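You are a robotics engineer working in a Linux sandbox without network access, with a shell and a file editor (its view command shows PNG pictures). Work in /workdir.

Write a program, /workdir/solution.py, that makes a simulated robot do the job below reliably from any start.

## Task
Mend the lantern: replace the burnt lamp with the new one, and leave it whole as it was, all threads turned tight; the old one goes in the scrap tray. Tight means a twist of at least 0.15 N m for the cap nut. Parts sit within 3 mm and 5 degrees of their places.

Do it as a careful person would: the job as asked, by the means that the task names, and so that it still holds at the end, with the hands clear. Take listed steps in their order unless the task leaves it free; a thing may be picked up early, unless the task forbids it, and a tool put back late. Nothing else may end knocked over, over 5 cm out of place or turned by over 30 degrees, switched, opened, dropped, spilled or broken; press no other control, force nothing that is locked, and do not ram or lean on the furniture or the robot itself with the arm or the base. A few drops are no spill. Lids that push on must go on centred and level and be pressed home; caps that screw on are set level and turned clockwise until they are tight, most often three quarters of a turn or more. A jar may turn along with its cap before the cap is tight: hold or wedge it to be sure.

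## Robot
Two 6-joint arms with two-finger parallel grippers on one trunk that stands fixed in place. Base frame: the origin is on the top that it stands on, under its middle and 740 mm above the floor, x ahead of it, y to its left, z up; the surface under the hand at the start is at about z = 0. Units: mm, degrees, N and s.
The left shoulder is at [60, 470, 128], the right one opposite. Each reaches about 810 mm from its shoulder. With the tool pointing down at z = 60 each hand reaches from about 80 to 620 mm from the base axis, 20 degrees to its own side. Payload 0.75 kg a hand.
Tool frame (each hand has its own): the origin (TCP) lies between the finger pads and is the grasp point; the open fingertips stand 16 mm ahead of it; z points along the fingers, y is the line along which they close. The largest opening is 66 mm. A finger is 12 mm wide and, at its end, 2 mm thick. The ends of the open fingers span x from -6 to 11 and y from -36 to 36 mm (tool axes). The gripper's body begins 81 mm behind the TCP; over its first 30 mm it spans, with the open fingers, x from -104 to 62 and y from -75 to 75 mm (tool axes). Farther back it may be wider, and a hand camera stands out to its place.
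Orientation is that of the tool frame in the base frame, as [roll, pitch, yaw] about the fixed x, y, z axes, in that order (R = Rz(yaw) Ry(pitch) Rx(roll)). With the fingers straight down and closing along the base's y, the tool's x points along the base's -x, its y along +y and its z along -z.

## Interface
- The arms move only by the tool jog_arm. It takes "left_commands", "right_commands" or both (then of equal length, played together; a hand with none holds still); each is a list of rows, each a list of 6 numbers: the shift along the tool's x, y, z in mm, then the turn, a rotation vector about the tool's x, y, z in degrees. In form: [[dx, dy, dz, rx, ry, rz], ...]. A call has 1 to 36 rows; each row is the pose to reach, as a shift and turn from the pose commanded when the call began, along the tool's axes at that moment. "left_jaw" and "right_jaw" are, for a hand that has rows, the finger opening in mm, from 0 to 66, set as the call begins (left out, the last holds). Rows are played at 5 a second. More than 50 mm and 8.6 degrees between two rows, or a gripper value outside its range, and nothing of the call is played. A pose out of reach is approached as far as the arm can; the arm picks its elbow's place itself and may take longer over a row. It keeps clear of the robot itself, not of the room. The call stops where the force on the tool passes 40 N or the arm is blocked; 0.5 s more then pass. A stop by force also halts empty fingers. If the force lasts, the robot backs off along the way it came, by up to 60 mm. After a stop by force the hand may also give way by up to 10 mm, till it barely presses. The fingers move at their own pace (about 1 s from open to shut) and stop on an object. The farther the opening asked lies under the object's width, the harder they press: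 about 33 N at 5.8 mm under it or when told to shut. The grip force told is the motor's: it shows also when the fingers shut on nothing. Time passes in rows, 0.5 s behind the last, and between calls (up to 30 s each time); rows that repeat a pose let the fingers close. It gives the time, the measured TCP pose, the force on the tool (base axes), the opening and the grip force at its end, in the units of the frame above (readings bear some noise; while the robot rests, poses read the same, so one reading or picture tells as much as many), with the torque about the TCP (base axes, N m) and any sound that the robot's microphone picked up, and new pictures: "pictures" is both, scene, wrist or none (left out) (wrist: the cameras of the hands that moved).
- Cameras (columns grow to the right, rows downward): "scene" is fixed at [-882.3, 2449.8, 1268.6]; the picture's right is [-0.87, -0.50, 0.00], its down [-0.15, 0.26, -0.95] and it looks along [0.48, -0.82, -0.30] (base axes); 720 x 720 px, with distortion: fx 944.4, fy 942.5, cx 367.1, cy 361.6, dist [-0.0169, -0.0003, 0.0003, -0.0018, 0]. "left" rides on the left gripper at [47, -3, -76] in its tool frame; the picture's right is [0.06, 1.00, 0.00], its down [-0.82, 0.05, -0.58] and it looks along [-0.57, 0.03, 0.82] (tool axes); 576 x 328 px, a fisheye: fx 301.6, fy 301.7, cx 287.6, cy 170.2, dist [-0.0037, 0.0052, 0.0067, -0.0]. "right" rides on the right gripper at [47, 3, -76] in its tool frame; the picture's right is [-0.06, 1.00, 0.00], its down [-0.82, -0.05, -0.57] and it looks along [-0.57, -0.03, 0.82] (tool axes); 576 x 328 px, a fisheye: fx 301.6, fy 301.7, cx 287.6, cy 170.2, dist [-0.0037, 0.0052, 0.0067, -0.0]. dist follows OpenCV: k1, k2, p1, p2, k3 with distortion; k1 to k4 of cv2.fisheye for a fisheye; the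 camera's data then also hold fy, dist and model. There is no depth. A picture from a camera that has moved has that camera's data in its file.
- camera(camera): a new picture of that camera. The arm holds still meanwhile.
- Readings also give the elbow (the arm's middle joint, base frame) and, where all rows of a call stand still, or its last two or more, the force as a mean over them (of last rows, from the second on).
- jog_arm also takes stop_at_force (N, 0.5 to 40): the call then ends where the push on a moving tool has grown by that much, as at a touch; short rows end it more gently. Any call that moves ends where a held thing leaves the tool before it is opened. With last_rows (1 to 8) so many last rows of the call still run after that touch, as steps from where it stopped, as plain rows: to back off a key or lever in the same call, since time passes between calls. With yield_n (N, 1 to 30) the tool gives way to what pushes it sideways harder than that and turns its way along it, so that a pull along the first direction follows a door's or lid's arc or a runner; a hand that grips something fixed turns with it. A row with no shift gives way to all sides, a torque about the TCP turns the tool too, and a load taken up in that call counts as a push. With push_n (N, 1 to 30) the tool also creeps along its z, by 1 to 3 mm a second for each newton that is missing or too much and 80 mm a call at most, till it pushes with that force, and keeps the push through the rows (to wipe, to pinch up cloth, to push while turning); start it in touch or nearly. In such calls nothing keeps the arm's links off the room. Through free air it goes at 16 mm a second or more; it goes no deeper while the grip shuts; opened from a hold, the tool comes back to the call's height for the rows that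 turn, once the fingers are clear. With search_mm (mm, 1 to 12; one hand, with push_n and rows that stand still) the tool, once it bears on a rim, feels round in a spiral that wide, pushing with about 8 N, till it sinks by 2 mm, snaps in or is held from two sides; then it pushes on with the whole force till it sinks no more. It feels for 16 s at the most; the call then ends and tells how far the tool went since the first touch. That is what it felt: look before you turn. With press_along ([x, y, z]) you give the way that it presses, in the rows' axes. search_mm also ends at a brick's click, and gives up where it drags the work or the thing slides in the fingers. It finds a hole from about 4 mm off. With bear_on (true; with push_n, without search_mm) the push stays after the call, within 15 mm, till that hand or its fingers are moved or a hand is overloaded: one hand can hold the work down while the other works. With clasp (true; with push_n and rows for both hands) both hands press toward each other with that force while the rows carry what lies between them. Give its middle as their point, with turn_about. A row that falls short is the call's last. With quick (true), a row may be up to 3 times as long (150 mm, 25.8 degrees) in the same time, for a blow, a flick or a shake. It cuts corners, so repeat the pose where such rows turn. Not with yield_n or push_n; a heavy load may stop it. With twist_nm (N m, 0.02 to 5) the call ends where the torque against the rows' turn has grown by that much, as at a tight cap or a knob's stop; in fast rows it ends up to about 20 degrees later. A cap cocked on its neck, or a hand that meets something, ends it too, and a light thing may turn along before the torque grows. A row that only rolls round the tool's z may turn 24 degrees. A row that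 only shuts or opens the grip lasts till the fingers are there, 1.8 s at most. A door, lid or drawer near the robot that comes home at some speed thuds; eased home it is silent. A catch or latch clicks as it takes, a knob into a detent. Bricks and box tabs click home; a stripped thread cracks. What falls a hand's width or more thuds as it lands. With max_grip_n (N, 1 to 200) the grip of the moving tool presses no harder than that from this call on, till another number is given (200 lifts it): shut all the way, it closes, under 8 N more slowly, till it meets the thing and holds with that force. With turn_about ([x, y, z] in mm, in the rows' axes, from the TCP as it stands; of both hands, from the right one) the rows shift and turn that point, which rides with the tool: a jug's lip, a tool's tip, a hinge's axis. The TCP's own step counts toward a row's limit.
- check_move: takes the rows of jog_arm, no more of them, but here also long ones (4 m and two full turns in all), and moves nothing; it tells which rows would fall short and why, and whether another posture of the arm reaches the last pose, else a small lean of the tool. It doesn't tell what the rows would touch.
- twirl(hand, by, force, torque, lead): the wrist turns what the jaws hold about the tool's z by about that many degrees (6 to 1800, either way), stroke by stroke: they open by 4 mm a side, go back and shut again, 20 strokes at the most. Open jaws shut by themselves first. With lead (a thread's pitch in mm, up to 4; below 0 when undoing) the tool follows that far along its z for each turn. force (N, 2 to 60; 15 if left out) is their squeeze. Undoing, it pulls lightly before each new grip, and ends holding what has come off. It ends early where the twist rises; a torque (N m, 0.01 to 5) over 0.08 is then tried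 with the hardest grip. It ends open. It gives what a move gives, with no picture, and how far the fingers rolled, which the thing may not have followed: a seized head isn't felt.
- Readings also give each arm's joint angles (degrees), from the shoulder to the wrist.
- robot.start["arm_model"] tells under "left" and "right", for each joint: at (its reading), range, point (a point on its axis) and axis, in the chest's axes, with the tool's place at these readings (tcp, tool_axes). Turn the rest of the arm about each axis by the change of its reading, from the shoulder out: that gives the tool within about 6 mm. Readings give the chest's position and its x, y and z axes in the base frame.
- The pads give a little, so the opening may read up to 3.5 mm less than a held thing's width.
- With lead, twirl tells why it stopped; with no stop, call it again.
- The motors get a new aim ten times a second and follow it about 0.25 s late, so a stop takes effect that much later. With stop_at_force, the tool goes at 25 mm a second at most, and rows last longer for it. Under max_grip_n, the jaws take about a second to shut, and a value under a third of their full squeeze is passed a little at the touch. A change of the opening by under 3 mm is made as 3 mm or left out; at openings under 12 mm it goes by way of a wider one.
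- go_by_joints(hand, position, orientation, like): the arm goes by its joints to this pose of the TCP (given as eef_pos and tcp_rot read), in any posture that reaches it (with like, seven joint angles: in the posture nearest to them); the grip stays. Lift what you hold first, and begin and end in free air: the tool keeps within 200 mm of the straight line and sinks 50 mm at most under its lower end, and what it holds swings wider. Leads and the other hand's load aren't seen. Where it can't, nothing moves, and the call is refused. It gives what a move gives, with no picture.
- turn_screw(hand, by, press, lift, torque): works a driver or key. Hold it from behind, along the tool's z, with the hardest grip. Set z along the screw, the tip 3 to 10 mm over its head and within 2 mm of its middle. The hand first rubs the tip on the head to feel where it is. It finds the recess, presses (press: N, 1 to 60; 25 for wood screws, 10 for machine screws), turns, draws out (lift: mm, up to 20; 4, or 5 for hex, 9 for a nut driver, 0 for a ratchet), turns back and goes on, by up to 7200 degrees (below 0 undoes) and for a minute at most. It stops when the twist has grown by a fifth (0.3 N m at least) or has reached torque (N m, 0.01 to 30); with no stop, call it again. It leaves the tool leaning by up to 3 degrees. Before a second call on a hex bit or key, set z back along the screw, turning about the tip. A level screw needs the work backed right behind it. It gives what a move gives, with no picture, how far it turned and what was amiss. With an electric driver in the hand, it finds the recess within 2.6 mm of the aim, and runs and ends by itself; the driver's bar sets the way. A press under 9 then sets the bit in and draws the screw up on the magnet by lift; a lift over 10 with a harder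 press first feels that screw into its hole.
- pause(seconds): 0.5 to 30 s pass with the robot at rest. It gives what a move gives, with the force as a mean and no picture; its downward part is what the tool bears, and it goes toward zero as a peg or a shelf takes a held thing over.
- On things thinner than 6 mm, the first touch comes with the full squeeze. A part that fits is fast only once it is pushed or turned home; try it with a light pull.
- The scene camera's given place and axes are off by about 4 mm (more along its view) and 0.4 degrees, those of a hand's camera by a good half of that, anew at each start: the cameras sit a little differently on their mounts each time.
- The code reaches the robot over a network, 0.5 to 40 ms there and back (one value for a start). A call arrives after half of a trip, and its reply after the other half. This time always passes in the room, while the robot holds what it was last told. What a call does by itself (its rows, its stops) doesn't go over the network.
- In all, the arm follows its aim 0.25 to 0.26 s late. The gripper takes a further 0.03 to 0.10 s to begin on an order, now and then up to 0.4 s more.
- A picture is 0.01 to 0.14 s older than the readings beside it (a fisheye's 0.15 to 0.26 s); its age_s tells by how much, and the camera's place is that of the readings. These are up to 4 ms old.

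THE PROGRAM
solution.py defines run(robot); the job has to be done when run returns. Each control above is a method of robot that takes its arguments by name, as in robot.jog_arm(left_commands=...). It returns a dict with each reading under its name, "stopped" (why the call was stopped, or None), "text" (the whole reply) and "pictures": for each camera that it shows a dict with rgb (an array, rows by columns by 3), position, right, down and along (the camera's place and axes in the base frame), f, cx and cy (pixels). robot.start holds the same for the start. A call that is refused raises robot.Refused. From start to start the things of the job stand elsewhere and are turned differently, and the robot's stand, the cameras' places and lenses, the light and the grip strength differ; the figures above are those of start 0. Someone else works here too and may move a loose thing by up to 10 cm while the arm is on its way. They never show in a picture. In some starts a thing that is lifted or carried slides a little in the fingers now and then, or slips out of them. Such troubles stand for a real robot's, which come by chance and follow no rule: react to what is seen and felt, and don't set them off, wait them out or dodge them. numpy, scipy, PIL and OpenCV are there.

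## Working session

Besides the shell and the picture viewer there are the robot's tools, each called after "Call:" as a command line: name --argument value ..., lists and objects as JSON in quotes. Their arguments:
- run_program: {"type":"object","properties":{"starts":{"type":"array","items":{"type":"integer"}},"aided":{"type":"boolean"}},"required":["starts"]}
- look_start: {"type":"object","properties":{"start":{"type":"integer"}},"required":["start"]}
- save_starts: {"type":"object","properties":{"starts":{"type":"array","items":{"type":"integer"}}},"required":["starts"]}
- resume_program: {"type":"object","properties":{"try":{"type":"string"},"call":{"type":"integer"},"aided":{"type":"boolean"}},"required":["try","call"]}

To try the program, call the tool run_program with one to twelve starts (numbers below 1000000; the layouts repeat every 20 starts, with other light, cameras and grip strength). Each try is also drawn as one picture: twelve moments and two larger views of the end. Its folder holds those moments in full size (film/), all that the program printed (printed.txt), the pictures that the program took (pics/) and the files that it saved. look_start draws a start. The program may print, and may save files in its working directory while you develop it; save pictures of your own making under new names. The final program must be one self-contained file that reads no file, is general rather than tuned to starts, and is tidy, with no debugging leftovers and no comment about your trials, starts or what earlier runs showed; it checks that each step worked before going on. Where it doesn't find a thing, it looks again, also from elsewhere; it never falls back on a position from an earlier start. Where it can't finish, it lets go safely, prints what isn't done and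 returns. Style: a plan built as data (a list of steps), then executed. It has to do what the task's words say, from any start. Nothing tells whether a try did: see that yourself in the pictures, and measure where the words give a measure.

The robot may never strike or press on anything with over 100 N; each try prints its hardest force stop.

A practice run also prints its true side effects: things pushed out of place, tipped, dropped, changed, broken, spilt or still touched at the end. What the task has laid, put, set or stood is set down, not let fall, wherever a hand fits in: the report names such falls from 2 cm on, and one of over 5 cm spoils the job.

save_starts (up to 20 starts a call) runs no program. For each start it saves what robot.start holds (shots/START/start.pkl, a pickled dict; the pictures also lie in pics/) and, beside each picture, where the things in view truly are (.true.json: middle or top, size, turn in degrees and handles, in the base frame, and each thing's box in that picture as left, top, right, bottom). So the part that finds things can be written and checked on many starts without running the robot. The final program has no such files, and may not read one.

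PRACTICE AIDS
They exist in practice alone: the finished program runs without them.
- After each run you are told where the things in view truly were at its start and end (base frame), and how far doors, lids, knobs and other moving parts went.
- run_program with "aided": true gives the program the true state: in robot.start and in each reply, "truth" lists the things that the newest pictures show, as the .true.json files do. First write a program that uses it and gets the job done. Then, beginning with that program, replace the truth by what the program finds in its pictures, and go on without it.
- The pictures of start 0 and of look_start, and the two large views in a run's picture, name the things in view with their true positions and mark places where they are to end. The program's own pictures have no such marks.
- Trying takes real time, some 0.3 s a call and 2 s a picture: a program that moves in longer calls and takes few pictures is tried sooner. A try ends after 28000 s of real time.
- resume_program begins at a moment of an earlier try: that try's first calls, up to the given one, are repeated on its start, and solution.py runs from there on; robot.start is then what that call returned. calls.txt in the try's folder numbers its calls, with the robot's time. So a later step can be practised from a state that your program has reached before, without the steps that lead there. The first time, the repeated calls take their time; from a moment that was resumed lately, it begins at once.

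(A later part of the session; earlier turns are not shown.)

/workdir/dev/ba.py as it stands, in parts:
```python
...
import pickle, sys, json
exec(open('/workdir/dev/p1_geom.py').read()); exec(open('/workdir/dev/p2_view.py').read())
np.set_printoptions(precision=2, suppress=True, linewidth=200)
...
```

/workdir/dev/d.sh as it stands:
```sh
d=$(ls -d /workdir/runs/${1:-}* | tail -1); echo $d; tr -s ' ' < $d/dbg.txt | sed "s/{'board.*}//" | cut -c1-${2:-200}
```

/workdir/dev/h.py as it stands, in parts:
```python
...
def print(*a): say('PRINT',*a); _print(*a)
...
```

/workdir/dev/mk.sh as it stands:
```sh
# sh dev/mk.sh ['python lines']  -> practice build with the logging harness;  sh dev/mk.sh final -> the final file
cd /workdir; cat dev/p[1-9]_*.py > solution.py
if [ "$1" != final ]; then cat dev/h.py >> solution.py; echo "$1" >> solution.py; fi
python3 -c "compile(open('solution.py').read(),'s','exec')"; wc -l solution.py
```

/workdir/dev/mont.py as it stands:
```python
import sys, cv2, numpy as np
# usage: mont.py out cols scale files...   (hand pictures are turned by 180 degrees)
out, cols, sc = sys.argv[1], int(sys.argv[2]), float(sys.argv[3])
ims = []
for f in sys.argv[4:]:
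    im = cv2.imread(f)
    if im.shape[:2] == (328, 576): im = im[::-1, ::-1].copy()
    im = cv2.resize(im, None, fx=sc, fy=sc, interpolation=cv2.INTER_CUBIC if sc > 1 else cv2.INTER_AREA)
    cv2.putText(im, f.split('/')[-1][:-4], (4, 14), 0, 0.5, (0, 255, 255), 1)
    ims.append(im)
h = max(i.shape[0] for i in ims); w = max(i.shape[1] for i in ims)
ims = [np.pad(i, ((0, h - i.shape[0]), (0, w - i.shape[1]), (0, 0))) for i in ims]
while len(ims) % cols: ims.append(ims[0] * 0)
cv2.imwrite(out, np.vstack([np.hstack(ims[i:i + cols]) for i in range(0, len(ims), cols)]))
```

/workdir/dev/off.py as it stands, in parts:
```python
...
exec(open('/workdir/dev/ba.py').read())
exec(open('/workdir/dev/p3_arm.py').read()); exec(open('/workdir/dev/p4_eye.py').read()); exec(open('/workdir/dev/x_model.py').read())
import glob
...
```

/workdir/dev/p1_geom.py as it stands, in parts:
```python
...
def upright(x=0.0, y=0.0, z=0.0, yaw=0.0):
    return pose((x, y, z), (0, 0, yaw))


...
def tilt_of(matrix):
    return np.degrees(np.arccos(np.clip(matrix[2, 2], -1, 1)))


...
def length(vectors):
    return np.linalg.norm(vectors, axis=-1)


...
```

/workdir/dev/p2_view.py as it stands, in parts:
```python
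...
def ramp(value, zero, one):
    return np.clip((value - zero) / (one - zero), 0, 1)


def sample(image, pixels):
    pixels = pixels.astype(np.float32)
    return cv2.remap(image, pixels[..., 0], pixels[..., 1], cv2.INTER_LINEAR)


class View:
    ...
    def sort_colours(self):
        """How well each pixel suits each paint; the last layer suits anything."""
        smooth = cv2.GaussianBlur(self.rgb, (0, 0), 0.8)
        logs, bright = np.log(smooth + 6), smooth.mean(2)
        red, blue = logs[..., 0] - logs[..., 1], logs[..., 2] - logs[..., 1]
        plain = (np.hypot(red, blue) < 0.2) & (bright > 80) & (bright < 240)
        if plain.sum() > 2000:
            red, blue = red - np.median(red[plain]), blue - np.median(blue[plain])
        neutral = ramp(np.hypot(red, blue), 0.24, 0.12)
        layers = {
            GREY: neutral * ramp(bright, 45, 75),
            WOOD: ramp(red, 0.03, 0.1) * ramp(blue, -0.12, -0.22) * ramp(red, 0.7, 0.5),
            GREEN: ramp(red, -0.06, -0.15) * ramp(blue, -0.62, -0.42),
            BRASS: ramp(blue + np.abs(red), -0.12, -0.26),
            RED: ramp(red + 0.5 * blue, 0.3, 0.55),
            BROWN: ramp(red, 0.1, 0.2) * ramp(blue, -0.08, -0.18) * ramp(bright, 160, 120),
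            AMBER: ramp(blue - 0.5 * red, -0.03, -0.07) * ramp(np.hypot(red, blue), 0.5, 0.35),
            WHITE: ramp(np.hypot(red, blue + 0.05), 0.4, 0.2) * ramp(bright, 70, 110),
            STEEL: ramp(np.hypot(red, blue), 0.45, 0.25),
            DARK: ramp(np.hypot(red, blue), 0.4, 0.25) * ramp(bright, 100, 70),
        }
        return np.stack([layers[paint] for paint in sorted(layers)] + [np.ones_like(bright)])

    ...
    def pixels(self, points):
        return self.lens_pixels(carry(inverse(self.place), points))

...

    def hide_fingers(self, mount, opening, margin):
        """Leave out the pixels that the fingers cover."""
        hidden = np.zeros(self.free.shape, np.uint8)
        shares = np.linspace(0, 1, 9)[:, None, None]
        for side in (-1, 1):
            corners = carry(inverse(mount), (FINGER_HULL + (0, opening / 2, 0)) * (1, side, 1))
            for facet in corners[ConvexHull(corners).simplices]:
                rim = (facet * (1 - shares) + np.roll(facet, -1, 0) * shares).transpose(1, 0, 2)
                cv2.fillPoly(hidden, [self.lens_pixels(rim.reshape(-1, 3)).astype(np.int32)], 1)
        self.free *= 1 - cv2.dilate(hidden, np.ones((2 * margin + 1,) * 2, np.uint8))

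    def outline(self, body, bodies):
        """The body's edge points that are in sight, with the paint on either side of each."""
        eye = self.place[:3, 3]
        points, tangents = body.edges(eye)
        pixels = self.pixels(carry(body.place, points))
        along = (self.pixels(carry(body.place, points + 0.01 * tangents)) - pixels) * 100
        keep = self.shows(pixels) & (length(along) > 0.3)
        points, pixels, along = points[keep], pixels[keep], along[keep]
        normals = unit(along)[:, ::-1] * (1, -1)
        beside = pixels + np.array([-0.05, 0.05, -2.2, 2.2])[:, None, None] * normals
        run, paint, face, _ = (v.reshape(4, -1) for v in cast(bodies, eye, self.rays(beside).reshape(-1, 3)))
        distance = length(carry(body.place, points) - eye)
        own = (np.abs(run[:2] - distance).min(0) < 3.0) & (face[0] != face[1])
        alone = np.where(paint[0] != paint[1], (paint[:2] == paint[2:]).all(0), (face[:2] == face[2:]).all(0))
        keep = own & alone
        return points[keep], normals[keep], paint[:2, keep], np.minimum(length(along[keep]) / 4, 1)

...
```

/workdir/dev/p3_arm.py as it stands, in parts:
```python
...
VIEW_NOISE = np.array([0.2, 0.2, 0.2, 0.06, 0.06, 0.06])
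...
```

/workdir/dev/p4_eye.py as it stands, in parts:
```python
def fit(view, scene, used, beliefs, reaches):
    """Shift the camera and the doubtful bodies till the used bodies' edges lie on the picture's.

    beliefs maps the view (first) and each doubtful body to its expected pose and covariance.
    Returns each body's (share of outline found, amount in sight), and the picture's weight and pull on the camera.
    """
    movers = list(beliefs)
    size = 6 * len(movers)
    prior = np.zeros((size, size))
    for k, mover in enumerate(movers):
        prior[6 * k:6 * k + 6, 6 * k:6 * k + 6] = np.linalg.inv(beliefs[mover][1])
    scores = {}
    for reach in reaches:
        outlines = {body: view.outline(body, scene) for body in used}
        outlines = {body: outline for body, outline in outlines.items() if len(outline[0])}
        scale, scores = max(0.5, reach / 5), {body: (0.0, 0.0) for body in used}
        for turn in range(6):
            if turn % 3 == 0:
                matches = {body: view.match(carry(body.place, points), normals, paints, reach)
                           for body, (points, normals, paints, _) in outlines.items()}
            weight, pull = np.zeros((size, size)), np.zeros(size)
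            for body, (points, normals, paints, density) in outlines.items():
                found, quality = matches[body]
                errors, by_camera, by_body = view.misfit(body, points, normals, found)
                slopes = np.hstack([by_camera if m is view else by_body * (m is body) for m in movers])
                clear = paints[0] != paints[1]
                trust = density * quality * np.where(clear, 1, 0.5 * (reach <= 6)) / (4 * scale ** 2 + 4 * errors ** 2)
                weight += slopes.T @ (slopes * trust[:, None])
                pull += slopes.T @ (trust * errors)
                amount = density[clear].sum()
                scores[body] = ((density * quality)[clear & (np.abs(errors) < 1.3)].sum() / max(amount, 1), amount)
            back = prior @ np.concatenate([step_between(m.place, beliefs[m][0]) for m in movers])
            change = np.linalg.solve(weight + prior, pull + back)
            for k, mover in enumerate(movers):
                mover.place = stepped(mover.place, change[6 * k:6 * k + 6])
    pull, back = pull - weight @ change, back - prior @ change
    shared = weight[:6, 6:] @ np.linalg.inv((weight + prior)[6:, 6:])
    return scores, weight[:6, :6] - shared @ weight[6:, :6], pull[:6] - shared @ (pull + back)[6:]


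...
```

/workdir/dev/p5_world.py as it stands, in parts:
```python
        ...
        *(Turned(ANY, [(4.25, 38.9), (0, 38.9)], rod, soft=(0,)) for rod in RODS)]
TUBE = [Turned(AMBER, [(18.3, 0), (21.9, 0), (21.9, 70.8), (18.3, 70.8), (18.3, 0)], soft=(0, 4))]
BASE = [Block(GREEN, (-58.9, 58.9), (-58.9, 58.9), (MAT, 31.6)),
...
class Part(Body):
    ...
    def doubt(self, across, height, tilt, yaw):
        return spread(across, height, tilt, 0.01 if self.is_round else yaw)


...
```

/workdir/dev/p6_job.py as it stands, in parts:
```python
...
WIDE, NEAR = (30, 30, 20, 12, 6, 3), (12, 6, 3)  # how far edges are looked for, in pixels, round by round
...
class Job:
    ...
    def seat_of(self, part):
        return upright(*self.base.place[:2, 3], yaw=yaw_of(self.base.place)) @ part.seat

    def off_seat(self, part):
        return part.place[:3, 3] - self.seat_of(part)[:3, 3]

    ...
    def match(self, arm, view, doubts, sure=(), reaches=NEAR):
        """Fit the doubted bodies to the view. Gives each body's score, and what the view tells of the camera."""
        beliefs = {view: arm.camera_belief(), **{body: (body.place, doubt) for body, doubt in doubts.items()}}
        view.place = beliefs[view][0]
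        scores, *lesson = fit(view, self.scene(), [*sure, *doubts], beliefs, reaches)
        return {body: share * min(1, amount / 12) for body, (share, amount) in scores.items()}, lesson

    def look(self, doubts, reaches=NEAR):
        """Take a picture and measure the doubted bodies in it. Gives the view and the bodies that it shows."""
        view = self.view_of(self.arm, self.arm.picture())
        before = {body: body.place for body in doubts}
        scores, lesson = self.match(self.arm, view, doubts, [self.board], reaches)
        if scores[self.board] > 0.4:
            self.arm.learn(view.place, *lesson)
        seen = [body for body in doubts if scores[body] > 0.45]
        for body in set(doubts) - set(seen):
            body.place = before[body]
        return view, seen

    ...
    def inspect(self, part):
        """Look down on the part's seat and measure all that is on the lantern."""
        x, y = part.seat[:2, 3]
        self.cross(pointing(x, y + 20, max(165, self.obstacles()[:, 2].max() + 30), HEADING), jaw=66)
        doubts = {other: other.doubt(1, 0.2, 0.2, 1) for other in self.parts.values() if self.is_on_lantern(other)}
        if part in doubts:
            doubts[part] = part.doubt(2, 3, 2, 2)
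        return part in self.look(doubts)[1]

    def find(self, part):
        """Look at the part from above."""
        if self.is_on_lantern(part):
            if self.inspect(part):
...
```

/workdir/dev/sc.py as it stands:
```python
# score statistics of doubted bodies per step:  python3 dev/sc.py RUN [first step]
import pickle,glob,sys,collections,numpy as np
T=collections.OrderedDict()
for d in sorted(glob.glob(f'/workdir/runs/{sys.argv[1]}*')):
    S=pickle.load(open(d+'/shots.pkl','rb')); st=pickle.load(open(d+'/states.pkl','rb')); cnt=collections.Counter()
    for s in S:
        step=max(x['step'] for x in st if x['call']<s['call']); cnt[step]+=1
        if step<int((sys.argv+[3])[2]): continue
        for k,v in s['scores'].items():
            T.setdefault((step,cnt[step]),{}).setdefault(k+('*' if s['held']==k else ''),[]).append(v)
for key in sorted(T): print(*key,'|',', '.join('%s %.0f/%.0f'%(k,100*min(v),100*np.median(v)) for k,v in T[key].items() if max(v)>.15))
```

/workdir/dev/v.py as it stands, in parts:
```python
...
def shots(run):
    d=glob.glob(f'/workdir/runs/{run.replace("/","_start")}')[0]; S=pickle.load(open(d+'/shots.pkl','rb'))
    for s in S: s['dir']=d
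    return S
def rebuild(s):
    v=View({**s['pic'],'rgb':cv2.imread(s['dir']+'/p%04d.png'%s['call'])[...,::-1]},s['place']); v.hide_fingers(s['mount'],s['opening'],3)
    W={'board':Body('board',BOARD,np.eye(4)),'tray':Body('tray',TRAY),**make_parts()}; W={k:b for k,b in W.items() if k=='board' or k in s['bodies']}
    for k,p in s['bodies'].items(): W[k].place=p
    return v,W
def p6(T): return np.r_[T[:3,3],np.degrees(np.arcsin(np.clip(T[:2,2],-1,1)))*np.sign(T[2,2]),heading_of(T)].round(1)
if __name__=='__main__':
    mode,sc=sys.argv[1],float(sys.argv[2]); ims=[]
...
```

View /workdir/tmp/a.png

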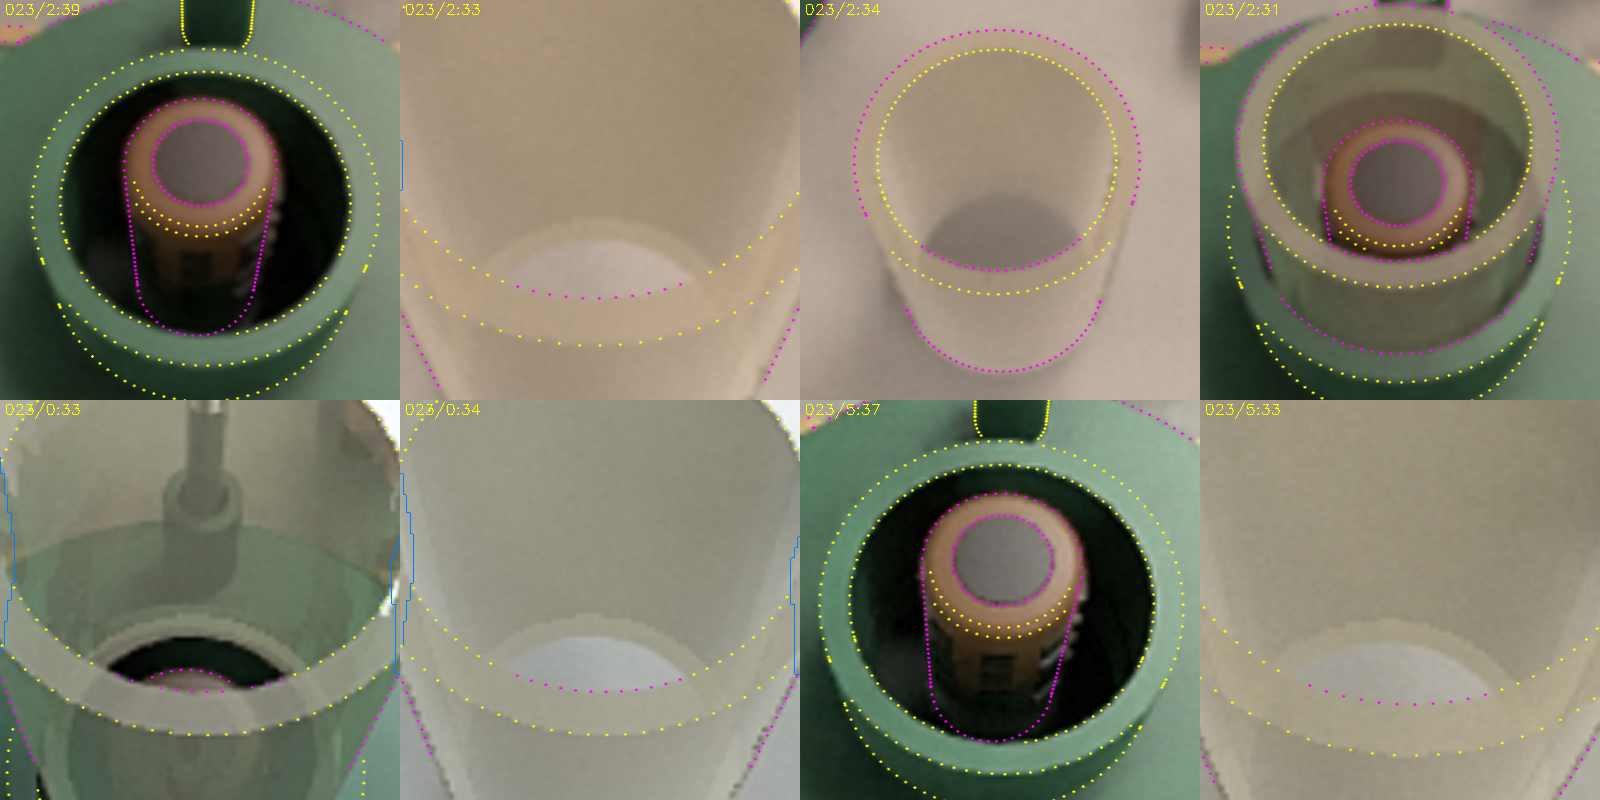

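```bash
cd /workdir && python3 - <<'E'
p='dev/p2_view.py'; s=open(p).read()
s=s.replace("ramp(bright, 160, 120)","ramp(bright, 200, 160)")
s=s.replace("GREEN: ramp(red, -0.06, -0.15) * ramp(blue, -0.62, -0.42),","GREEN: np.maximum(ramp(red, -0.06, -0.15) * ramp(blue, -0.62, -0.42), ramp(bright, 40, 25)),")
s=s.replace('''    def hide_fingers(''','''    def lit(self, pixels):
        return ramp(sample(self.rgb, pixels[None])[0].mean(1), 20, 40)

    def hide_fingers(''')
s=s.replace('''        return points[keep], normals[keep], paint[:2, keep], np.minimum(length(along[keep]) / 4, 1)''','''        density = np.minimum(length(along) / 4, 1) * light
        return points[keep], normals[keep], paint[:2, keep], density[keep]''')
s=s.replace('''        points, pixels, along = points[keep], pixels[keep], along[keep]
''','''        points, pixels, along, light = points[keep], pixels[keep], along[keep], self.lit(pixels)[keep]
''')
open(p,'w').write(s)
p='dev/p4_eye.py'; s=open(p).read()
s=s.replace('''                amount = density[clear].sum()
                scores[body] = ((density * quality)[clear & (np.abs(errors) < 1.3)].sum() / max(amount, 1), amount)
''','''                confirmed = density * np.minimum(1.5 * quality, 1) * (np.abs(errors) < 1.3)
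                scores[body] = confirmed[clear].sum() / max(density[clear].sum(), 12)
''').replace("{body: (0.0, 0.0) for body in used}","dict.fromkeys(used, 0.0)").replace("Returns each body's (share of outline found, amount in sight), and","Returns the share of each body's outline that is found, and")
open(p,'w').write(s)
p='dev/p5_world.py'; s=open(p).read()
s=s.replace("(18.3, 0)], soft=(0, 4))","(18.3, 0)], soft=(4,))")
open(p,'w').write(s)
p='dev/p6_job.py'; s=open(p).read()
s=s.replace("return {body: share * min(1, amount / 12) for body, (share, amount) in scores.items()}, lesson","return scores, lesson")
open(p,'w').write(s)
E
cat > dev/neg.py <<'E'
exec(open('/workdir/dev/v.py').read().split("if __name__")[0])
import collections; rng=np.random.default_rng(0); P=collections.defaultdict(list); N=collections.defaultdict(list); D=collections.defaultdict(list)
for d in sorted(glob.glob(f'/workdir/runs/{sys.argv[1]}*')):
    for s in shots(d.split('/')[-1]):
        if not s['doubts']: continue
        name=max(s['doubts'],key=lambda k:s['doubts'][k][0,0]); v,W=rebuild(s); b=W[name]; true=b.place; c=v.place
        if name=='tray' or s['doubts'][name][0,0]<=1: continue
        key=name.replace('left ','').replace('right ','')+(' held' if s['held']==name else '')+(' mat' if length(true[:2,3])>80 else ' lantern')
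        def f(place):
            b.place=place; v.place=c; return fit(v,list(W.values()),[b],{v:(c,np.diag(VIEW_NOISE**2)),b:(place,s['doubts'][name])},NEAR)[0][b]
        P[key].append(f(upright(*rng.normal(0,1,2))@true)); D[key].append(length(b.place[:3,3]-true[:3,3]))
        a=rng.uniform(0,6.3); N[key].append(f(upright(*(12 if s['held'] else 30)*np.array([np.cos(a),np.sin(a)]))@true))
for k in sorted(P): print('%-24s'%k,len(P[k]),'true',np.percentile(P[k],[0,50]),'wrong',np.percentile(N[k],[50,100]),'moved',np.percentile(D[k],[50,100]))
E
time python3 dev/neg.py 023; sh dev/mk.sh
```

```text
burnt lamp lantern       24 true [0.54 0.62] wrong [0.   0.01] moved [1.   2.45]
hood held lantern        8 true [0.93 0.96] wrong [0.24 0.44] moved [0.03 0.09]
hood held mat            8 true [0.98 0.99] wrong [0.27 0.49] moved [0.04 0.08]
hood lantern             8 true [0.9  0.93] wrong [0.04 0.11] moved [0.03 0.05]
hood mat                 8 true [0.98 0.99] wrong [0.06 0.11] moved [0.07 0.15]
nut held lantern         16 true [0.89 0.96] wrong [0.03 0.04] moved [0.16 0.44]
nut held mat             16 true [0.69 0.94] wrong [0.03 0.07] moved [0.13 0.29]
nut lantern              16 true [0.73 0.82] wrong [0.   0.09] moved [0.22 0.79]
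nut mat                  16 true [0.71 0.81] wrong [0. 0.] moved [0.02 0.05]
tube held lantern        8 true [0.82 0.86] wrong [0.13 0.2 ] moved [0.08 0.16]
tube held mat            8 true [0.5  0.57] wrong [0.1  0.22] moved [0.17 1.95]
tube lantern             8 true [0.78 0.91] wrong [0.14 0.17] moved [0.49 1.27]
tube mat                 11 true [0.51 0.57] wrong [0.03 0.07] moved [0.14 0.19]
upper ring held lantern  8 true [0.88 0.91] wrong [0.14 0.46] moved [0.03 0.05]
upper ring held mat      8 true [0.8  0.84] wrong [0.08 0.14] moved [0.04 0.06]
upper ring lantern       8 true [0.82 0.87] wrong [0.06 0.08] moved [0.02 0.05]
upper ring mat           8 true [0.91 0.92] wrong [0.04 0.06] moved [0.05 0.07]
1451 solution.py
real	0m24.326s
user	0m24.376s
sys	0m0.120s
```

```bash
cd /workdir && python3 - <<'E'
p='dev/p6_job.py'; s=open(p).read()
s=s.replace("if scores[body] > 0.45]","if scores[body] > 0.35]")
s=s.replace("""            doubts[part] = part.doubt(2, 3, 2, 2)
        return part in self.look(doubts)[1]
""","""            doubts[part] = part.doubt(2, 3, 2, 2)
        seen = part in self.look(doubts)[1]
        if "lamp" in part.name and length(self.off_seat(part)) < 4 and tilt_of(part.place) < 4:
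            part.place = self.seat_of(part)
        return seen
""")
open(p,'w').write(s)
E
sh dev/mk.sh "RESUME=('023_start0',9)"; grep STEP runs/023_start0/dbg.txt | tail -2
```

```text
1454 solution.py
#220 === STEP 8 take the tube out real 701 cpu 20
#242 === STEP 9 lay the burnt lamp in the scrap tray real 742 cpu 22
```

Call:
resume_program --try "023_start0" --call 242 --aided true

```text
start 0: the program ran to its end; ended at 915 s after 328 calls; force stops 0; side effects: none; picture: runs/024_start0/film.png
truly, at the start (base frame, mm): louvre ring middle [290.0, 110.0, 65.0], turned -90.0 degrees; louvre ring middle [290.0, 110.0, 93.0], turned -90.0 degrees; lantern hood middle [290.0, 110.0, 126.0], turned -90.0 degrees; new lamp middle [235.0, -15.0, 51.0], turned -90.0 degrees; cap nut middle [290.0, 158.0, 126.0], turned -90.0 degrees; cap nut middle [290.0, 62.0, 126.0], turned -90.0 degrees; scrap tray top [148.0, -47.0, 13.0], turned 82.0 degrees; lantern base middle [290.0, 110.0, 70.0], turned -90.0 degrees; lantern repair board middle [350.0, 110.0, 13.0], turned -90.0 degrees; scrap tray middle [146.0, -47.0, 23.0], turned 82.0 degrees; lantern leaflet middle [624.0, 51.0, 133.0], turned -89.0 degrees
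truly, at the end (base frame, mm): louvre ring middle [290.0, 111.0, 65.0], turned -90.0 degrees; louvre ring middle [291.0, 111.0, 93.0], turned -90.0 degrees; lantern hood middle [290.0, 111.0, 126.0], turned -90.0 degrees; cap nut middle [291.0, 159.0, 126.0], turned 156.0 degrees; cap nut middle [235.0, 303.0, 25.0], turned -144.0 degrees; burnt lamp middle [103.0, -59.0, 18.0], turned -27.0 degrees; scrap tray top [147.0, -47.0, 13.0], turned 83.0 degrees; lantern base middle [291.0, 111.0, 70.0], turned -90.0 degrees; lantern repair board middle [350.0, 110.0, 13.0], turned -90.0 degrees; scrap tray middle [145.0, -47.0, 23.0], turned 83.0 degrees; lantern leaflet middle [624.0, 51.0, 133.0], turned -89.0 degrees
screw the left nut tight: the left arm stopped: stopped in row 8 (left hand): the held thing left the tool; the commanded pose is now the measured one
screw the left nut tight: the left arm stopped: stopped in row 11 (left hand): the torque grew by the amount asked; the commanded pose is now the measured one
screw the left nut tight: the left arm stopped: stopped in row 3 (left hand): the torque grew by the amount asked; the commanded pose is now the measured one
Not done from 14
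```

```bash
cd /workdir; sh dev/d.sh 024 140 | grep -v "travel\|look\|roll_to\|grip [lr]" | head -120
```

```text
/workdir/runs/024_start0
#242 === STEP 9 lay the burnt lamp in the scrap tray real 731 cpu 1
#248 tray 0.68 [-142.5 -158.2 5.1 -6.1 -0.5 -8.7] TRUE-me [-0. 1.3 4. ] tilt 8
#251 base 0.80 [-0.3 0.4 0.1 0.2 -0.1 -0.2] TRUE-me [ 0.1 -0.2 -0.1] tilt 0
#251 lower ring 0.88 [-0.2 -0. 45. 0.1 0.1 -0.2] TRUE-me [ 0.1 -0. 0.5] tilt 0
#251 burnt lamp 0.62 [-0. 0.5 34.1 0.1 -0.2 -0. ] TRUE-me [-0. -0.4 -0.6] tilt 0
#265 settle 6 [ 0.1 -0.3 -1. 0.3 0.2 -0. ]
#272 settle 3 [-0.5 -0.1 1.1 0.4 0.2 -0.2]
#274 ease_to r t 483.1 [ -0.6 -53. 79.6 -0.1 -49.6 90.1] F [2.7, -1.3, 16.0] Tz -0.03 w 13.0 33.5 q6 -83
#275 ease_to l t 484.0 [ 0.9 1.3 100.2 0.1 -0.4 44.9] F [-2.1, 4.8, -5.1] Tz -0.02 w 21.5 33.6 q6 99
#276 ease_to l t 484.9 [ 0.9 1.3 100.2 0.2 -0.5 44.9] F [-4.5, 3.7, -9.0] Tz 0.0 w 21.5 33.6 q6 99
#277 ease_to l t 485.8 [ 0.9 1.3 100.2 0.3 -0.6 44.9] F [-2.2, 2.8, -13.2] Tz -0.04 w 21.5 33.1 q6 99
#278 >> jog_arm heard: pop
#278 ease_to l t 486.7 [ 0.8 1.6 103.4 0.4 -0.8 44.9] F [0.4, 1.3, -5.0] Tz 0.04 w 21.5 32.7 q6 99
#280 ease_to r t 489.9 [ -0.5 -53.1 79.9 -0.1 -49.3 90.1] F [-2.7, -1.4, 0.5] Tz -0.19 w 13.0 33.0 q6 -82
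#286 burnt lamp 0.84 [-1.3 0.3 54.8 0.8 0.2 -0.1] TRUE-me [-0.2 -0.4 -0.3] tilt 0
#286 grip [ 1.2 0.2 1.5 0.9 -0.4 44.9]
#290 burnt lamp 0.59 [-137.5 -183. 35.6 -9. 37.1 -113.8] TRUE-me [-0.6 -1. -0.3] tilt 39
#290 grip [ 1.8 0.2 0.8 0.8 -0.6 44.9]
#292 ease_to l t 514.9 [-148.1 -147.9 68.2 -9.9 38.8 -74.6] F [0.3, -0.9, -0.3] Tz -0.01 w 21.5 33.0 q6 21
#294 === STEP 10 put the new lamp in real 894 cpu 4
#297 base 0.84 [-0.7 0.7 0.1 0.2 -0.1 -0.2] TRUE-me [ 0.4 -0.5 -0.1] tilt 0
#297 lower ring 0.91 [-0.8 0.1 45.1 0.1 0.1 0.2] TRUE-me [-0.3 -0.1 0.4] tilt 0
#300 new lamp 0.89 [ -54.9 -124.5 19.3 -0.1 -0.3 0. ] TRUE-me [-0. -0.4 0.2] tilt 0
#303 new lamp 0.88 [ -54.9 -124.3 19.3 0. -0.5 0. ] TRUE-me [-0.1 -0.4 0.2] tilt 0
#306 settle 1 [ 0.3 -0.1 0.7 0.1 -0. -0. ]
#310 new lamp 0.78 [ -55.2 -122.7 34.6 0.7 -1.1 0. ] TRUE-me [-0.2 -0.7 -1. ] tilt 1
#310 grip [ 2.6 0.2 -0.8 0.2 -0.9 -90. ]
#313 new lamp 0.74 [-2.4 1.3 55.6 0.4 0.3 0. ] TRUE-me [ 0.2 -1.4 -1.1] tilt 1
#313 grip [ 2.6 0.3 -0.8 0.1 -1.1 -90. ]
#322 settle 8 [-0.8 0.1 -0.9 0.2 0.1 0. ]
#323 dip l t 557.1 [ -1.1 -1.3 103.7 -1. -0.4 -90.3] F [0.7, -0.7, 2.8] Tz 0.03 w 21.5 32.9 q6 -35
#325 ease_to l t 559.9 [ -0.8 -2.4 100.3 -1.2 0. -90.2] F [3.1, -4.3, 7.9] Tz 0.04 w 21.5 33.2 q6 -35
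#326 ease_to l t 561.0 [ -0.8 -2.4 100.3 -1.2 0.1 -90.1] F [2.9, -3.9, 12.7] Tz 0.03 w 21.5 33.0 q6 -35
#327 ease_to l t 562.1 [ -0.7 -2.2 100.3 -1. 0.2 -89.9] F [1.5, 0.5, 14.3] Tz -0.06 w 21.5 33.2 q6 -35
#328 ease_to l t 563.2 [ -0.9 -1.9 100.2 -1. 0.4 -89.9] F [4.0, -6.0, 20.8] Tz 0.0 w 21.5 33.2 q6 -35
#329 >> jog_arm heard: snap
#329 ease_to l t 564.3 [ -0.5 -1.5 99.3 -0.9 0.5 -89.8] F [5.5, -7.0, 26.9] Tz 0.03 w 21.5 33.1 q6 -35
#330 ease_to l t 565.6 [ -0.6 -1.7 99.1 -0.9 0.6 -89.8] F [-1.4, 1.4, -3.5] Tz -0.02 w 21.5 32.9 q6 -35
#335 base 0.86 [-0.6 0.7 0.1 0.2 -0.2 -0.2] TRUE-me [ 0.4 -0.5 -0.1] tilt 0
#335 lower ring 0.90 [-0.7 0. 45.1 0.1 0.1 0.2] TRUE-me [-0.3 -0. 0.4] tilt 0
#335 new lamp 0.82 [-0.8 0.5 34.5 0.4 0.3 0.2] TRUE-me [ 0.6 -0.6 -1. ] tilt 0
#335 === STEP 11 put the tube back real 996 cpu 6
#338 base 0.86 [-0.7 0.9 0.1 0.2 -0.2 -0.2] TRUE-me [ 0.4 -0.6 -0.1] tilt 0
#338 lower ring 0.84 [-0.8 0.1 45.1 0.2 0.1 0.2] TRUE-me [-0.3 -0.1 0.4] tilt 0
#338 new lamp 0.73 [-0.4 0.4 33.6 0. -0. -0.2] TRUE-me [ 0.3 -0.4 -0.1] tilt 0
#341 tube 0.60 [ 0.3 263.3 14.1 0.1 0.1 0. ] TRUE-me [ 0.6 -0.3 0.4] tilt 0
#344 tube 0.63 [ 0.3 263.2 14.2 0.2 0.2 0. ] TRUE-me [ 0.6 -0.4 0.3] tilt 0
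#347 settle 1 [-0.2 -0.2 0.6 0. 0.1 0.1]
#351 tube 0.78 [ 0.5 264.4 68.3 0.1 0. 0.3] TRUE-me [ 0.4 -0.4 -0.8] tilt 0
#351 grip [ 2.1 0.2 -0.1 0.5 -0.3 -89.8]
#354 tube 0.90 [-0.2 2.8 92. 0.3 -0.7 -0. ] TRUE-me [ 0. -0.4 -0.5] tilt 1
#354 grip [ 2.1 0.1 -0.2 0.5 -0.4 -89.8]
#363 settle 8 [-0.3 -0.9 0.6 0. -0.2 -0.1]
#364 dip l t 610.5 [ 0.1 -2.2 143.8 0.4 -0.9 -90. ] F [-2.4, 4.5, -0.7] Tz -0.01 w 42.9 33.0 q6 -35
#366 ease_to l t 615.2 [ -0. -1.8 107.4 -0.4 0.4 -90.4] F [-0.3, -0.6, 6.1] Tz -0.04 w 42.9 32.6 q6 -36
#367 ease_to l t 616.3 [ -0.1 -1.8 107.4 -0.4 0.4 -90.5] F [1.9, -1.9, 0.4] Tz -0.02 w 42.9 33.2 q6 -36
#372 base 0.88 [-0.6 0.9 0.2 0.2 -0.2 -0.2] TRUE-me [ 0.4 -0.6 -0.2] tilt 0
#372 lower ring 0.89 [-0.8 0.2 45.1 0.1 0.2 0.1] TRUE-me [-0.3 -0.3 0.4] tilt 0
#372 new lamp 0.95 [-0.4 0.4 33.6 0. -0. -0.2] TRUE-me [ 0.3 -0.4 -0.1] tilt 0
#372 tube 0.79 [-0.4 0.2 40.8 0.4 -0.1 -0.8] TRUE-me [ 0.1 -0.1 -0.3] tilt 0
#372 === STEP 12 put the upper ring back real 1050 cpu 8
#375 base 0.84 [-0.7 0.8 0.2 0.2 -0.2 -0.2] TRUE-me [ 0.4 -0.6 -0.2] tilt 0
#375 lower ring 0.83 [-0.8 0.3 45.1 0.1 0.2 0. ] TRUE-me [-0.2 -0.4 0.4] tilt 0
#375 new lamp 0.98 [-0.4 0.4 33.6 0. -0. -0.2] TRUE-me [ 0.4 -0.4 -0.1] tilt 0
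#375 tube 0.83 [-0.5 0.3 40.8 0.4 -0.1 -0.8] TRUE-me [ 0.2 -0.2 -0.3] tilt 0
#378 upper ring 0.92 [108.7 184.5 13.9 0.2 -0.1 0.4] TRUE-me [ 0.3 -0.5 -0.4] tilt 0
#381 upper ring 0.91 [109. 184.7 13.9 0.2 0. 0.3] TRUE-me [-0.1 -0.7 -0.4] tilt 0
#385 settle 2 [-0.4 0.2 -0.3 -0.6 0. -0.1]
#389 upper ring 0.98 [108.5 185.3 63.2 0.6 -0.2 0.6] TRUE-me [-0.7 -1.2 0.3] tilt 0
#389 grip [ 1.7 0. -0.3 0.1 0.5 -90.1]
#392 upper ring 0.92 [ -0.8 2.4 124. 0.2 -0.5 -0.2] TRUE-me [-0.3 -0.2 -0.5] tilt 1
#392 grip [ 1.7 0. -0.3 0.1 0.5 -90.1]
#401 settle 8 [-0.5 0.4 -0.9 -0.3 -0. 0.2]
#402 dip l t 661.5 [ -0.5 -0.8 145.8 1.3 -0.6 -90.2] F [-2.4, 3.4, -0.6] Tz 0.02 w 53.9 32.3 q6 -36
#404 upper ring 0.90 [ -0.9 1.7 109. 0.8 -1.5 -0.3] TRUE-me [-0.3 -0.2 -0.4] tilt 2
#404 grip [ 1.5 0. -0.3 0.8 0.5 -90. ]
#410 settle 5 [-0.1 -0. -0.4 -0.4 -0.2 0.2]
#411 dip l t 671.9 [ -0.4 -1.7 131.4 1.5 -0.2 -89.9] F [-1.3, 0.2, 2.2] Tz -0.04 w 53.9 32.9 q6 -36
#413 ease_to l t 675.6 [ -0.3 -1.3 109.7 0.7 1. -89.8] F [3.5, -4.2, 8.1] Tz -0.02 w 53.9 32.9 q6 -36
#414 ease_to l t 676.7 [ -0.3 -1.4 109.7 0.7 1. -89.8] F [2.0, -2.9, 2.7] Tz 0.05 w 53.9 32.2 q6 -36
#419 base 0.77 [-0.6 0.6 0.2 0.2 -0.2 -0.1] TRUE-me [ 0.4 -0.4 -0.2] tilt 0
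#419 new lamp 0.87 [-0.4 0.4 33.6 0. -0. -0.2] TRUE-me [ 0.4 -0.4 -0.1] tilt 0
#419 tube 0.71 [-0.5 0.2 40.8 0.4 -0.1 -0.8] TRUE-me [ 0.2 -0.1 -0.3] tilt 0
#419 upper ring 0.93 [-0.5 0. 73.2 0.1 0.1 0.2] TRUE-me [-0.5 -0.1 0.3] tilt 0
#419 === STEP 13 put the hood back real 1125 cpu 11
#422 base 0.68 [-0.8 0.6 0.3 0.2 -0.2 -0.1] TRUE-me [ 0.5 -0.4 -0.3] tilt 0
#422 new lamp 0.86 [-0.4 0.4 33.6 0. -0. -0.2] TRUE-me [ 0.4 -0.4 -0.1] tilt 0
#422 tube 0.76 [-0.6 0.1 40.8 0.4 -0.1 -0.8] TRUE-me [ 0.3 -0.1 -0.3] tilt 0
#422 upper ring 0.90 [-0.6 0.1 73.2 0.1 0.1 0.2] TRUE-me [-0.4 -0.1 0.3] tilt 0
#425 hood 0.99 [106.9 339.9 14.5 0.1 0.1 0. ] TRUE-me [ 0. -0.9 -0.5] tilt 0
#428 hood 1.00 [107.1 340.2 14.4 0.2 -0. -0.2] TRUE-me [-0.2 -1.2 -0.4] tilt 0
#431 settle 1 [ 0.3 0.4 -0.7 -0.3 -0. 0.1]
#435 hood 1.00 [105.8 340.4 36.1 0.5 -0.2 -0.3] TRUE-me [ 0. -1.3 -0.1] tilt 0
#435 grip [ 1.9 0.1 -0.5 -0. 0.2 -90. ]
#438 hood 0.98 [ -0.5 2.9 121.4 0.1 -1.1 -0.3] TRUE-me [-0.5 -0.4 -0.4] tilt 1
#438 grip [ 1.9 0.1 -0.5 -0. 0.1 -90. ]
#447 settle 8 [ 0.7 0.5 -2.8 0.2 -0.3 0. ]
#448 dip l t 721.2 [ -1. -2.1 145. 0.7 -1.7 -90.2] F [-1.2, 2.7, 2.3] Tz -0.01 w 24.9 33.1 q6 -35
#450 ease_to l t 723.6 [ -1.2 -1.6 142.7 -0.1 0. -90.2] F [2.5, -4.2, 8.2] Tz 0.01 w 24.9 33.0 q6 -35
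#451 ease_to l t 724.7 [ -1.3 -1.7 142.8 0. 0. -90.2] F [-1.3, 2.8, -3.0] Tz 0.02 w 24.9 33.1 q6 -35
#456 base 0.74 [-0.6 0.7 0.3 0.2 -0.2 -0.2] TRUE-me [ 0.4 -0.5 -0.3] tilt 0
#456 hood 0.96 [ -1.1 0.2 101.5 -0.2 -0.1 -0.5] TRUE-me [-0.8 -0.1 -0.5] tilt 0
#456 === STEP 14 screw the left nut tight real 1198 cpu 13
#459 base 0.51 [-0.5 0.8 0.3 0.2 -0.2 0.2] TRUE-me [ 0.3 -0.6 -0.3] tilt 0
#459 hood 0.92 [ -1.4 0.1 101.5 -0.2 -0. -0.4] TRUE-me [-0.5 -0.1 -0.5] tilt 0
#462 left nut 0.90 [-55.2 137.9 14. 0. 0.1 149.9] TRUE-me [ 0.2 0.1 -0.2] tilt 0
#465 left nut 0.99 [-55.2 138.3 14. 0.1 0. -0. ] TRUE-me [ 0.2 -0.3 -0.2] tilt 0
#469 settle 2 [ 0.4 0.4 -0. -0.1 -0.2 -0.1]
#473 left nut 0.93 [-56.1 138.4 34.9 -0.3 0.4 -0.1] TRUE-me [ 0.2 -0.5 -0.1] tilt 0
#473 grip [ 0.9 0. 0. -0.4 0.4 -90.1]
#476 left nut 0.92 [ -1.3 48.3 136.7 0.4 -0.6 0.1] TRUE-me [ 0.3 -0.1 -0.9] tilt 1
#476 grip [ 0.9 0.1 -0.1 -0. 0.1 -90.1]
#485 settle 8 [ 0.4 0.4 0. -0. -0.3 0.1]
#486 dip l t 767.6 [ -0.1 47.8 145.1 0.7 -1.3 -90. ] F [-0.5, 1.7, 5.8] Tz 0.02 w 19.4 33.2 q6 -39
#488 ease_to l t 769.8 [ -0.2 47.9 145.1 -0.1 -0.2 -90. ] F [0.5, -0.6, -0.3] Tz -0.02 w 19.4 33.1 q6 -39
#489 >> jog_arm stopped in row 8 (left hand): the held thing left the tool; the commanded pose is now the measured one
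#489 PRINT screw the left nut tight: the left arm stopped: stopped in row 8 (left hand): the held thing left the tool; the commanded pose is
#490 ease_to l t 773.4 [-13.4 35.9 145.8 0.3 1. 71.5] F [-1.6, 1.3, -0.7] Tz 0.0 w 0.0 25.9 q6 124
#491 ease_to l t 774.5 [-13.4 35.9 145.8 0.3 1. 71.5] F [-2.3, 0.6, -1.8] Tz 0.02 w 0.0 25.5 q6 124
```

```bash
cd /workdir && sh dev/d.sh 024 140 | sed -n '/^#491/,$p' | grep -v "travel\|look\|ease_to\|hood\|base" | head -70; python3 dev/mont.py tmp/a.png 2 1 runs/024_start0/p0290.png runs/024_start0/p0300.png runs/024_start0/p0476.png runs/024_start0/p049[0-9].png
```

```text
#492 grip l t 775.8 [-14.5 35.1 146. 0.4 1.1 71.5] F [-2.1, 0.3, -1.2] Tz 0.0 w 11.0 0.0 q6 124
#496 left nut 0.82 [ 0.6 48.4 121.9 0.3 0.1 0.2] TRUE-me [ 0.4 -0.5 -1.1] tilt 0
#498 roll_to l t 790.7 [ 0. 50.3 188.1 0.2 -0.2 114.4] F [-2.6, 3.4, 0.4] Tz 0.03 w 31.6 0.1 q6 165
#504 settle 4 [-0.3 0.5 0.2 -0.1 0.3 0. ]
#505 grip l t 801.3 [ 0.6 47.8 146. 0.1 -0.3 114.3] F [-1.1, -0.3, 0.0] Tz 0.0 w 19.7 32.9 q6 165
#507 roll_to l t 806.0 [ 1. 47.6 145.4 0.1 -0.2 145.1] F [0.1, -1.1, 1.2] Tz 0.02 w 19.4 33.1 q6 -164
#509 grip l t 808.4 [ 1. 47.6 145.5 0.2 -0.3 144.9] F [-3.0, 4.7, -2.7] Tz 0.01 w 30.4 0.0 q6 -165
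#510 roll_to l t 811.9 [ 1.2 47.4 145.6 0.1 -0.2 113.8] F [1.4, -0.6, -1.2] Tz -0.05 w 30.4 0.1 q6 164
#511 settle 1 [-0.2 0.3 -0.5 0. -0. 0.1]
#512 grip l t 814.5 [ 0.3 49.1 144.6 0. 0. 114. ] F [-1.4, 2.2, 0.3] Tz -0.02 w 20.6 32.6 q6 164
#514 roll_to l t 819.2 [ 0.1 48.8 143.6 0.1 -0. 145.1] F [1.3, -2.3, 6.4] Tz 0.03 w 20.6 32.5 q6 -165
#516 grip l t 821.6 [ 0.4 49. 143.6 0.1 -0. 145. ] F [-1.6, 0.7, 0.9] Tz 0.01 w 31.6 0.0 q6 -165
#517 roll_to l t 825.1 [ 0.7 48.8 143.3 -0. 0.1 114.4] F [2.5, -3.0, 1.0] Tz 0.01 w 31.6 0.1 q6 165
#518 settle 1 [-0.4 0.3 -0.8 0. -0.1 0.2]
#519 grip l t 827.8 [ 0.6 48.7 143.2 -0. 0.2 114.7] F [1.0, -2.5, 1.4] Tz -0.04 w 20.6 32.9 q6 165
#521 roll_to l t 832.4 [ 0.4 48.6 142.3 0. 0.2 145.1] F [2.9, -3.7, 6.5] Tz -0.01 w 20.6 32.6 q6 -165
#523 grip l t 834.8 [ 0.6 48.7 142.4 0. 0.2 145. ] F [-2.0, 1.0, -0.7] Tz -0.01 w 31.6 0.0 q6 -165
#524 roll_to l t 838.3 [ 0.8 48.7 142.3 0. 0.2 114.2] F [2.1, -2.3, 0.7] Tz -0.05 w 31.6 0.0 q6 164
#525 settle 1 [-0.1 0.1 -0.3 -0.1 -0. 0.2]
#526 grip l t 841.1 [ 0.4 48.8 142.8 -0. -0.1 114.5] F [-2.0, 1.6, 0.6] Tz 0.0 w 19.4 32.8 q6 165
#528 roll_to l t 845.8 [ 0.1 49. 141.9 0. -0.2 145. ] F [0.9, 0.1, 3.7] Tz 0.07 w 19.4 32.6 q6 -165
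#530 grip l t 848.3 [ 0.5 49.2 141.9 0.1 -0.1 145. ] F [-0.1, 0.5, 0.0] Tz 0.02 w 30.2 0.0 q6 -165
#531 roll_to l t 851.9 [ 0.6 49. 141.7 -0. -0.1 114. ] F [1.3, -2.2, 1.3] Tz -0.04 w 30.2 0.0 q6 164
#532 settle 1 [-0.1 0.5 -0.5 0.1 0.1 -0.3]
#533 grip l t 854.5 [ 0.4 48.9 141.7 0.1 -0.1 113.9] F [-0.2, 1.3, 0.4] Tz -0.02 w 20.6 32.4 q6 164
#535 roll_to l t 859.1 [ 0.4 49. 141. 0.3 0. 145.5] F [0.9, -1.3, 3.0] Tz 0.03 w 20.6 32.7 q6 -164
#537 grip l t 861.5 [ 0.7 49.2 140.9 0.3 0. 145.4] F [-1.2, 0.9, -0.4] Tz -0.02 w 31.6 0.1 q6 -164
#538 roll_to l t 865.0 [ 0.9 49.4 141. 0.2 -0. 114.5] F [-2.3, 2.5, -0.6] Tz 0.01 w 31.6 0.2 q6 165
#539 settle 1 [ 0.1 0.5 -0.5 -0.1 0.2 0.2]
#540 grip l t 867.8 [ 0.5 49.2 140.9 0. -0.2 114.7] F [0.3, 0.2, -0.8] Tz 0.01 w 20.6 32.9 q6 165
#542 roll_to l t 872.5 [ 0.3 48.9 140. 0.2 -0.2 145. ] F [-2.0, 0.8, 1.5] Tz 0.0 w 20.6 33.3 q6 -165
#544 grip l t 874.9 [ 0.6 49. 139.9 0.2 -0.2 145. ] F [-0.9, 0.1, 0.0] Tz 0.0 w 31.6 0.1 q6 -165
#545 roll_to l t 878.4 [ 0.6 49.4 139.7 0.2 -0.2 114.1] F [-1.1, 0.9, -0.9] Tz -0.02 w 31.6 0.0 q6 164
#546 settle 1 [ 0.4 0.1 -0.5 -0.1 0.4 0.2]
#547 grip l t 881.0 [ 0.1 49.5 139.9 0.1 -0.4 114.4] F [-0.2, 1.5, -0.2] Tz -0.01 w 19.4 33.2 q6 165
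#549 >> jog_arm stopped in row 11 (left hand): the torque grew by the amount asked; the commanded pose is now the measured one
#549 PRINT screw the left nut tight: the left arm stopped: stopped in row 11 (left hand): the torque grew by the amount asked; the commanded
#552 grip l t 888.8 [ 0.7 50.8 139.3 0.2 -0.5 -91. ] F [0.2, -0.1, 0.0] Tz 0.01 w 30.2 0.0 q6 -41
#556 left nut 0.91 [ 0.5 49. 115.9 0.4 0.1 0.1] TRUE-me [ 0.5 -0. -1.1] tilt 0
#558 roll_to l t 897.8 [ -0.7 50.5 187.5 -0.2 0.7 114.5] F [-4.3, 5.8, -3.5] Tz 0.0 w 31.9 0.1 q6 165
#563 settle 3 [ 0.6 -0.2 0.2 -0.1 0.1 -0.1]
#564 grip l t 907.2 [ 0.3 49.6 140.1 -0.1 -0. 114.4] F [0.4, -0.3, -0.3] Tz -0.06 w 20.9 32.7 q6 165
#566 >> jog_arm stopped in row 3 (left hand): the torque grew by the amount asked; the commanded pose is now the measured one
#566 PRINT screw the left nut tight: the left arm stopped: stopped in row 3 (left hand): the torque grew by the amount asked; the commanded 
#569 grip l t 913.0 [ -0.1 47.1 140.3 -0.1 0.5 84.4] F [1.2, -1.2, -1.0] Tz -0.06 w 30.4 0.1 q6 135
#570 PRINT Not done from 14
#570 === END real 1500 cpu 17
```

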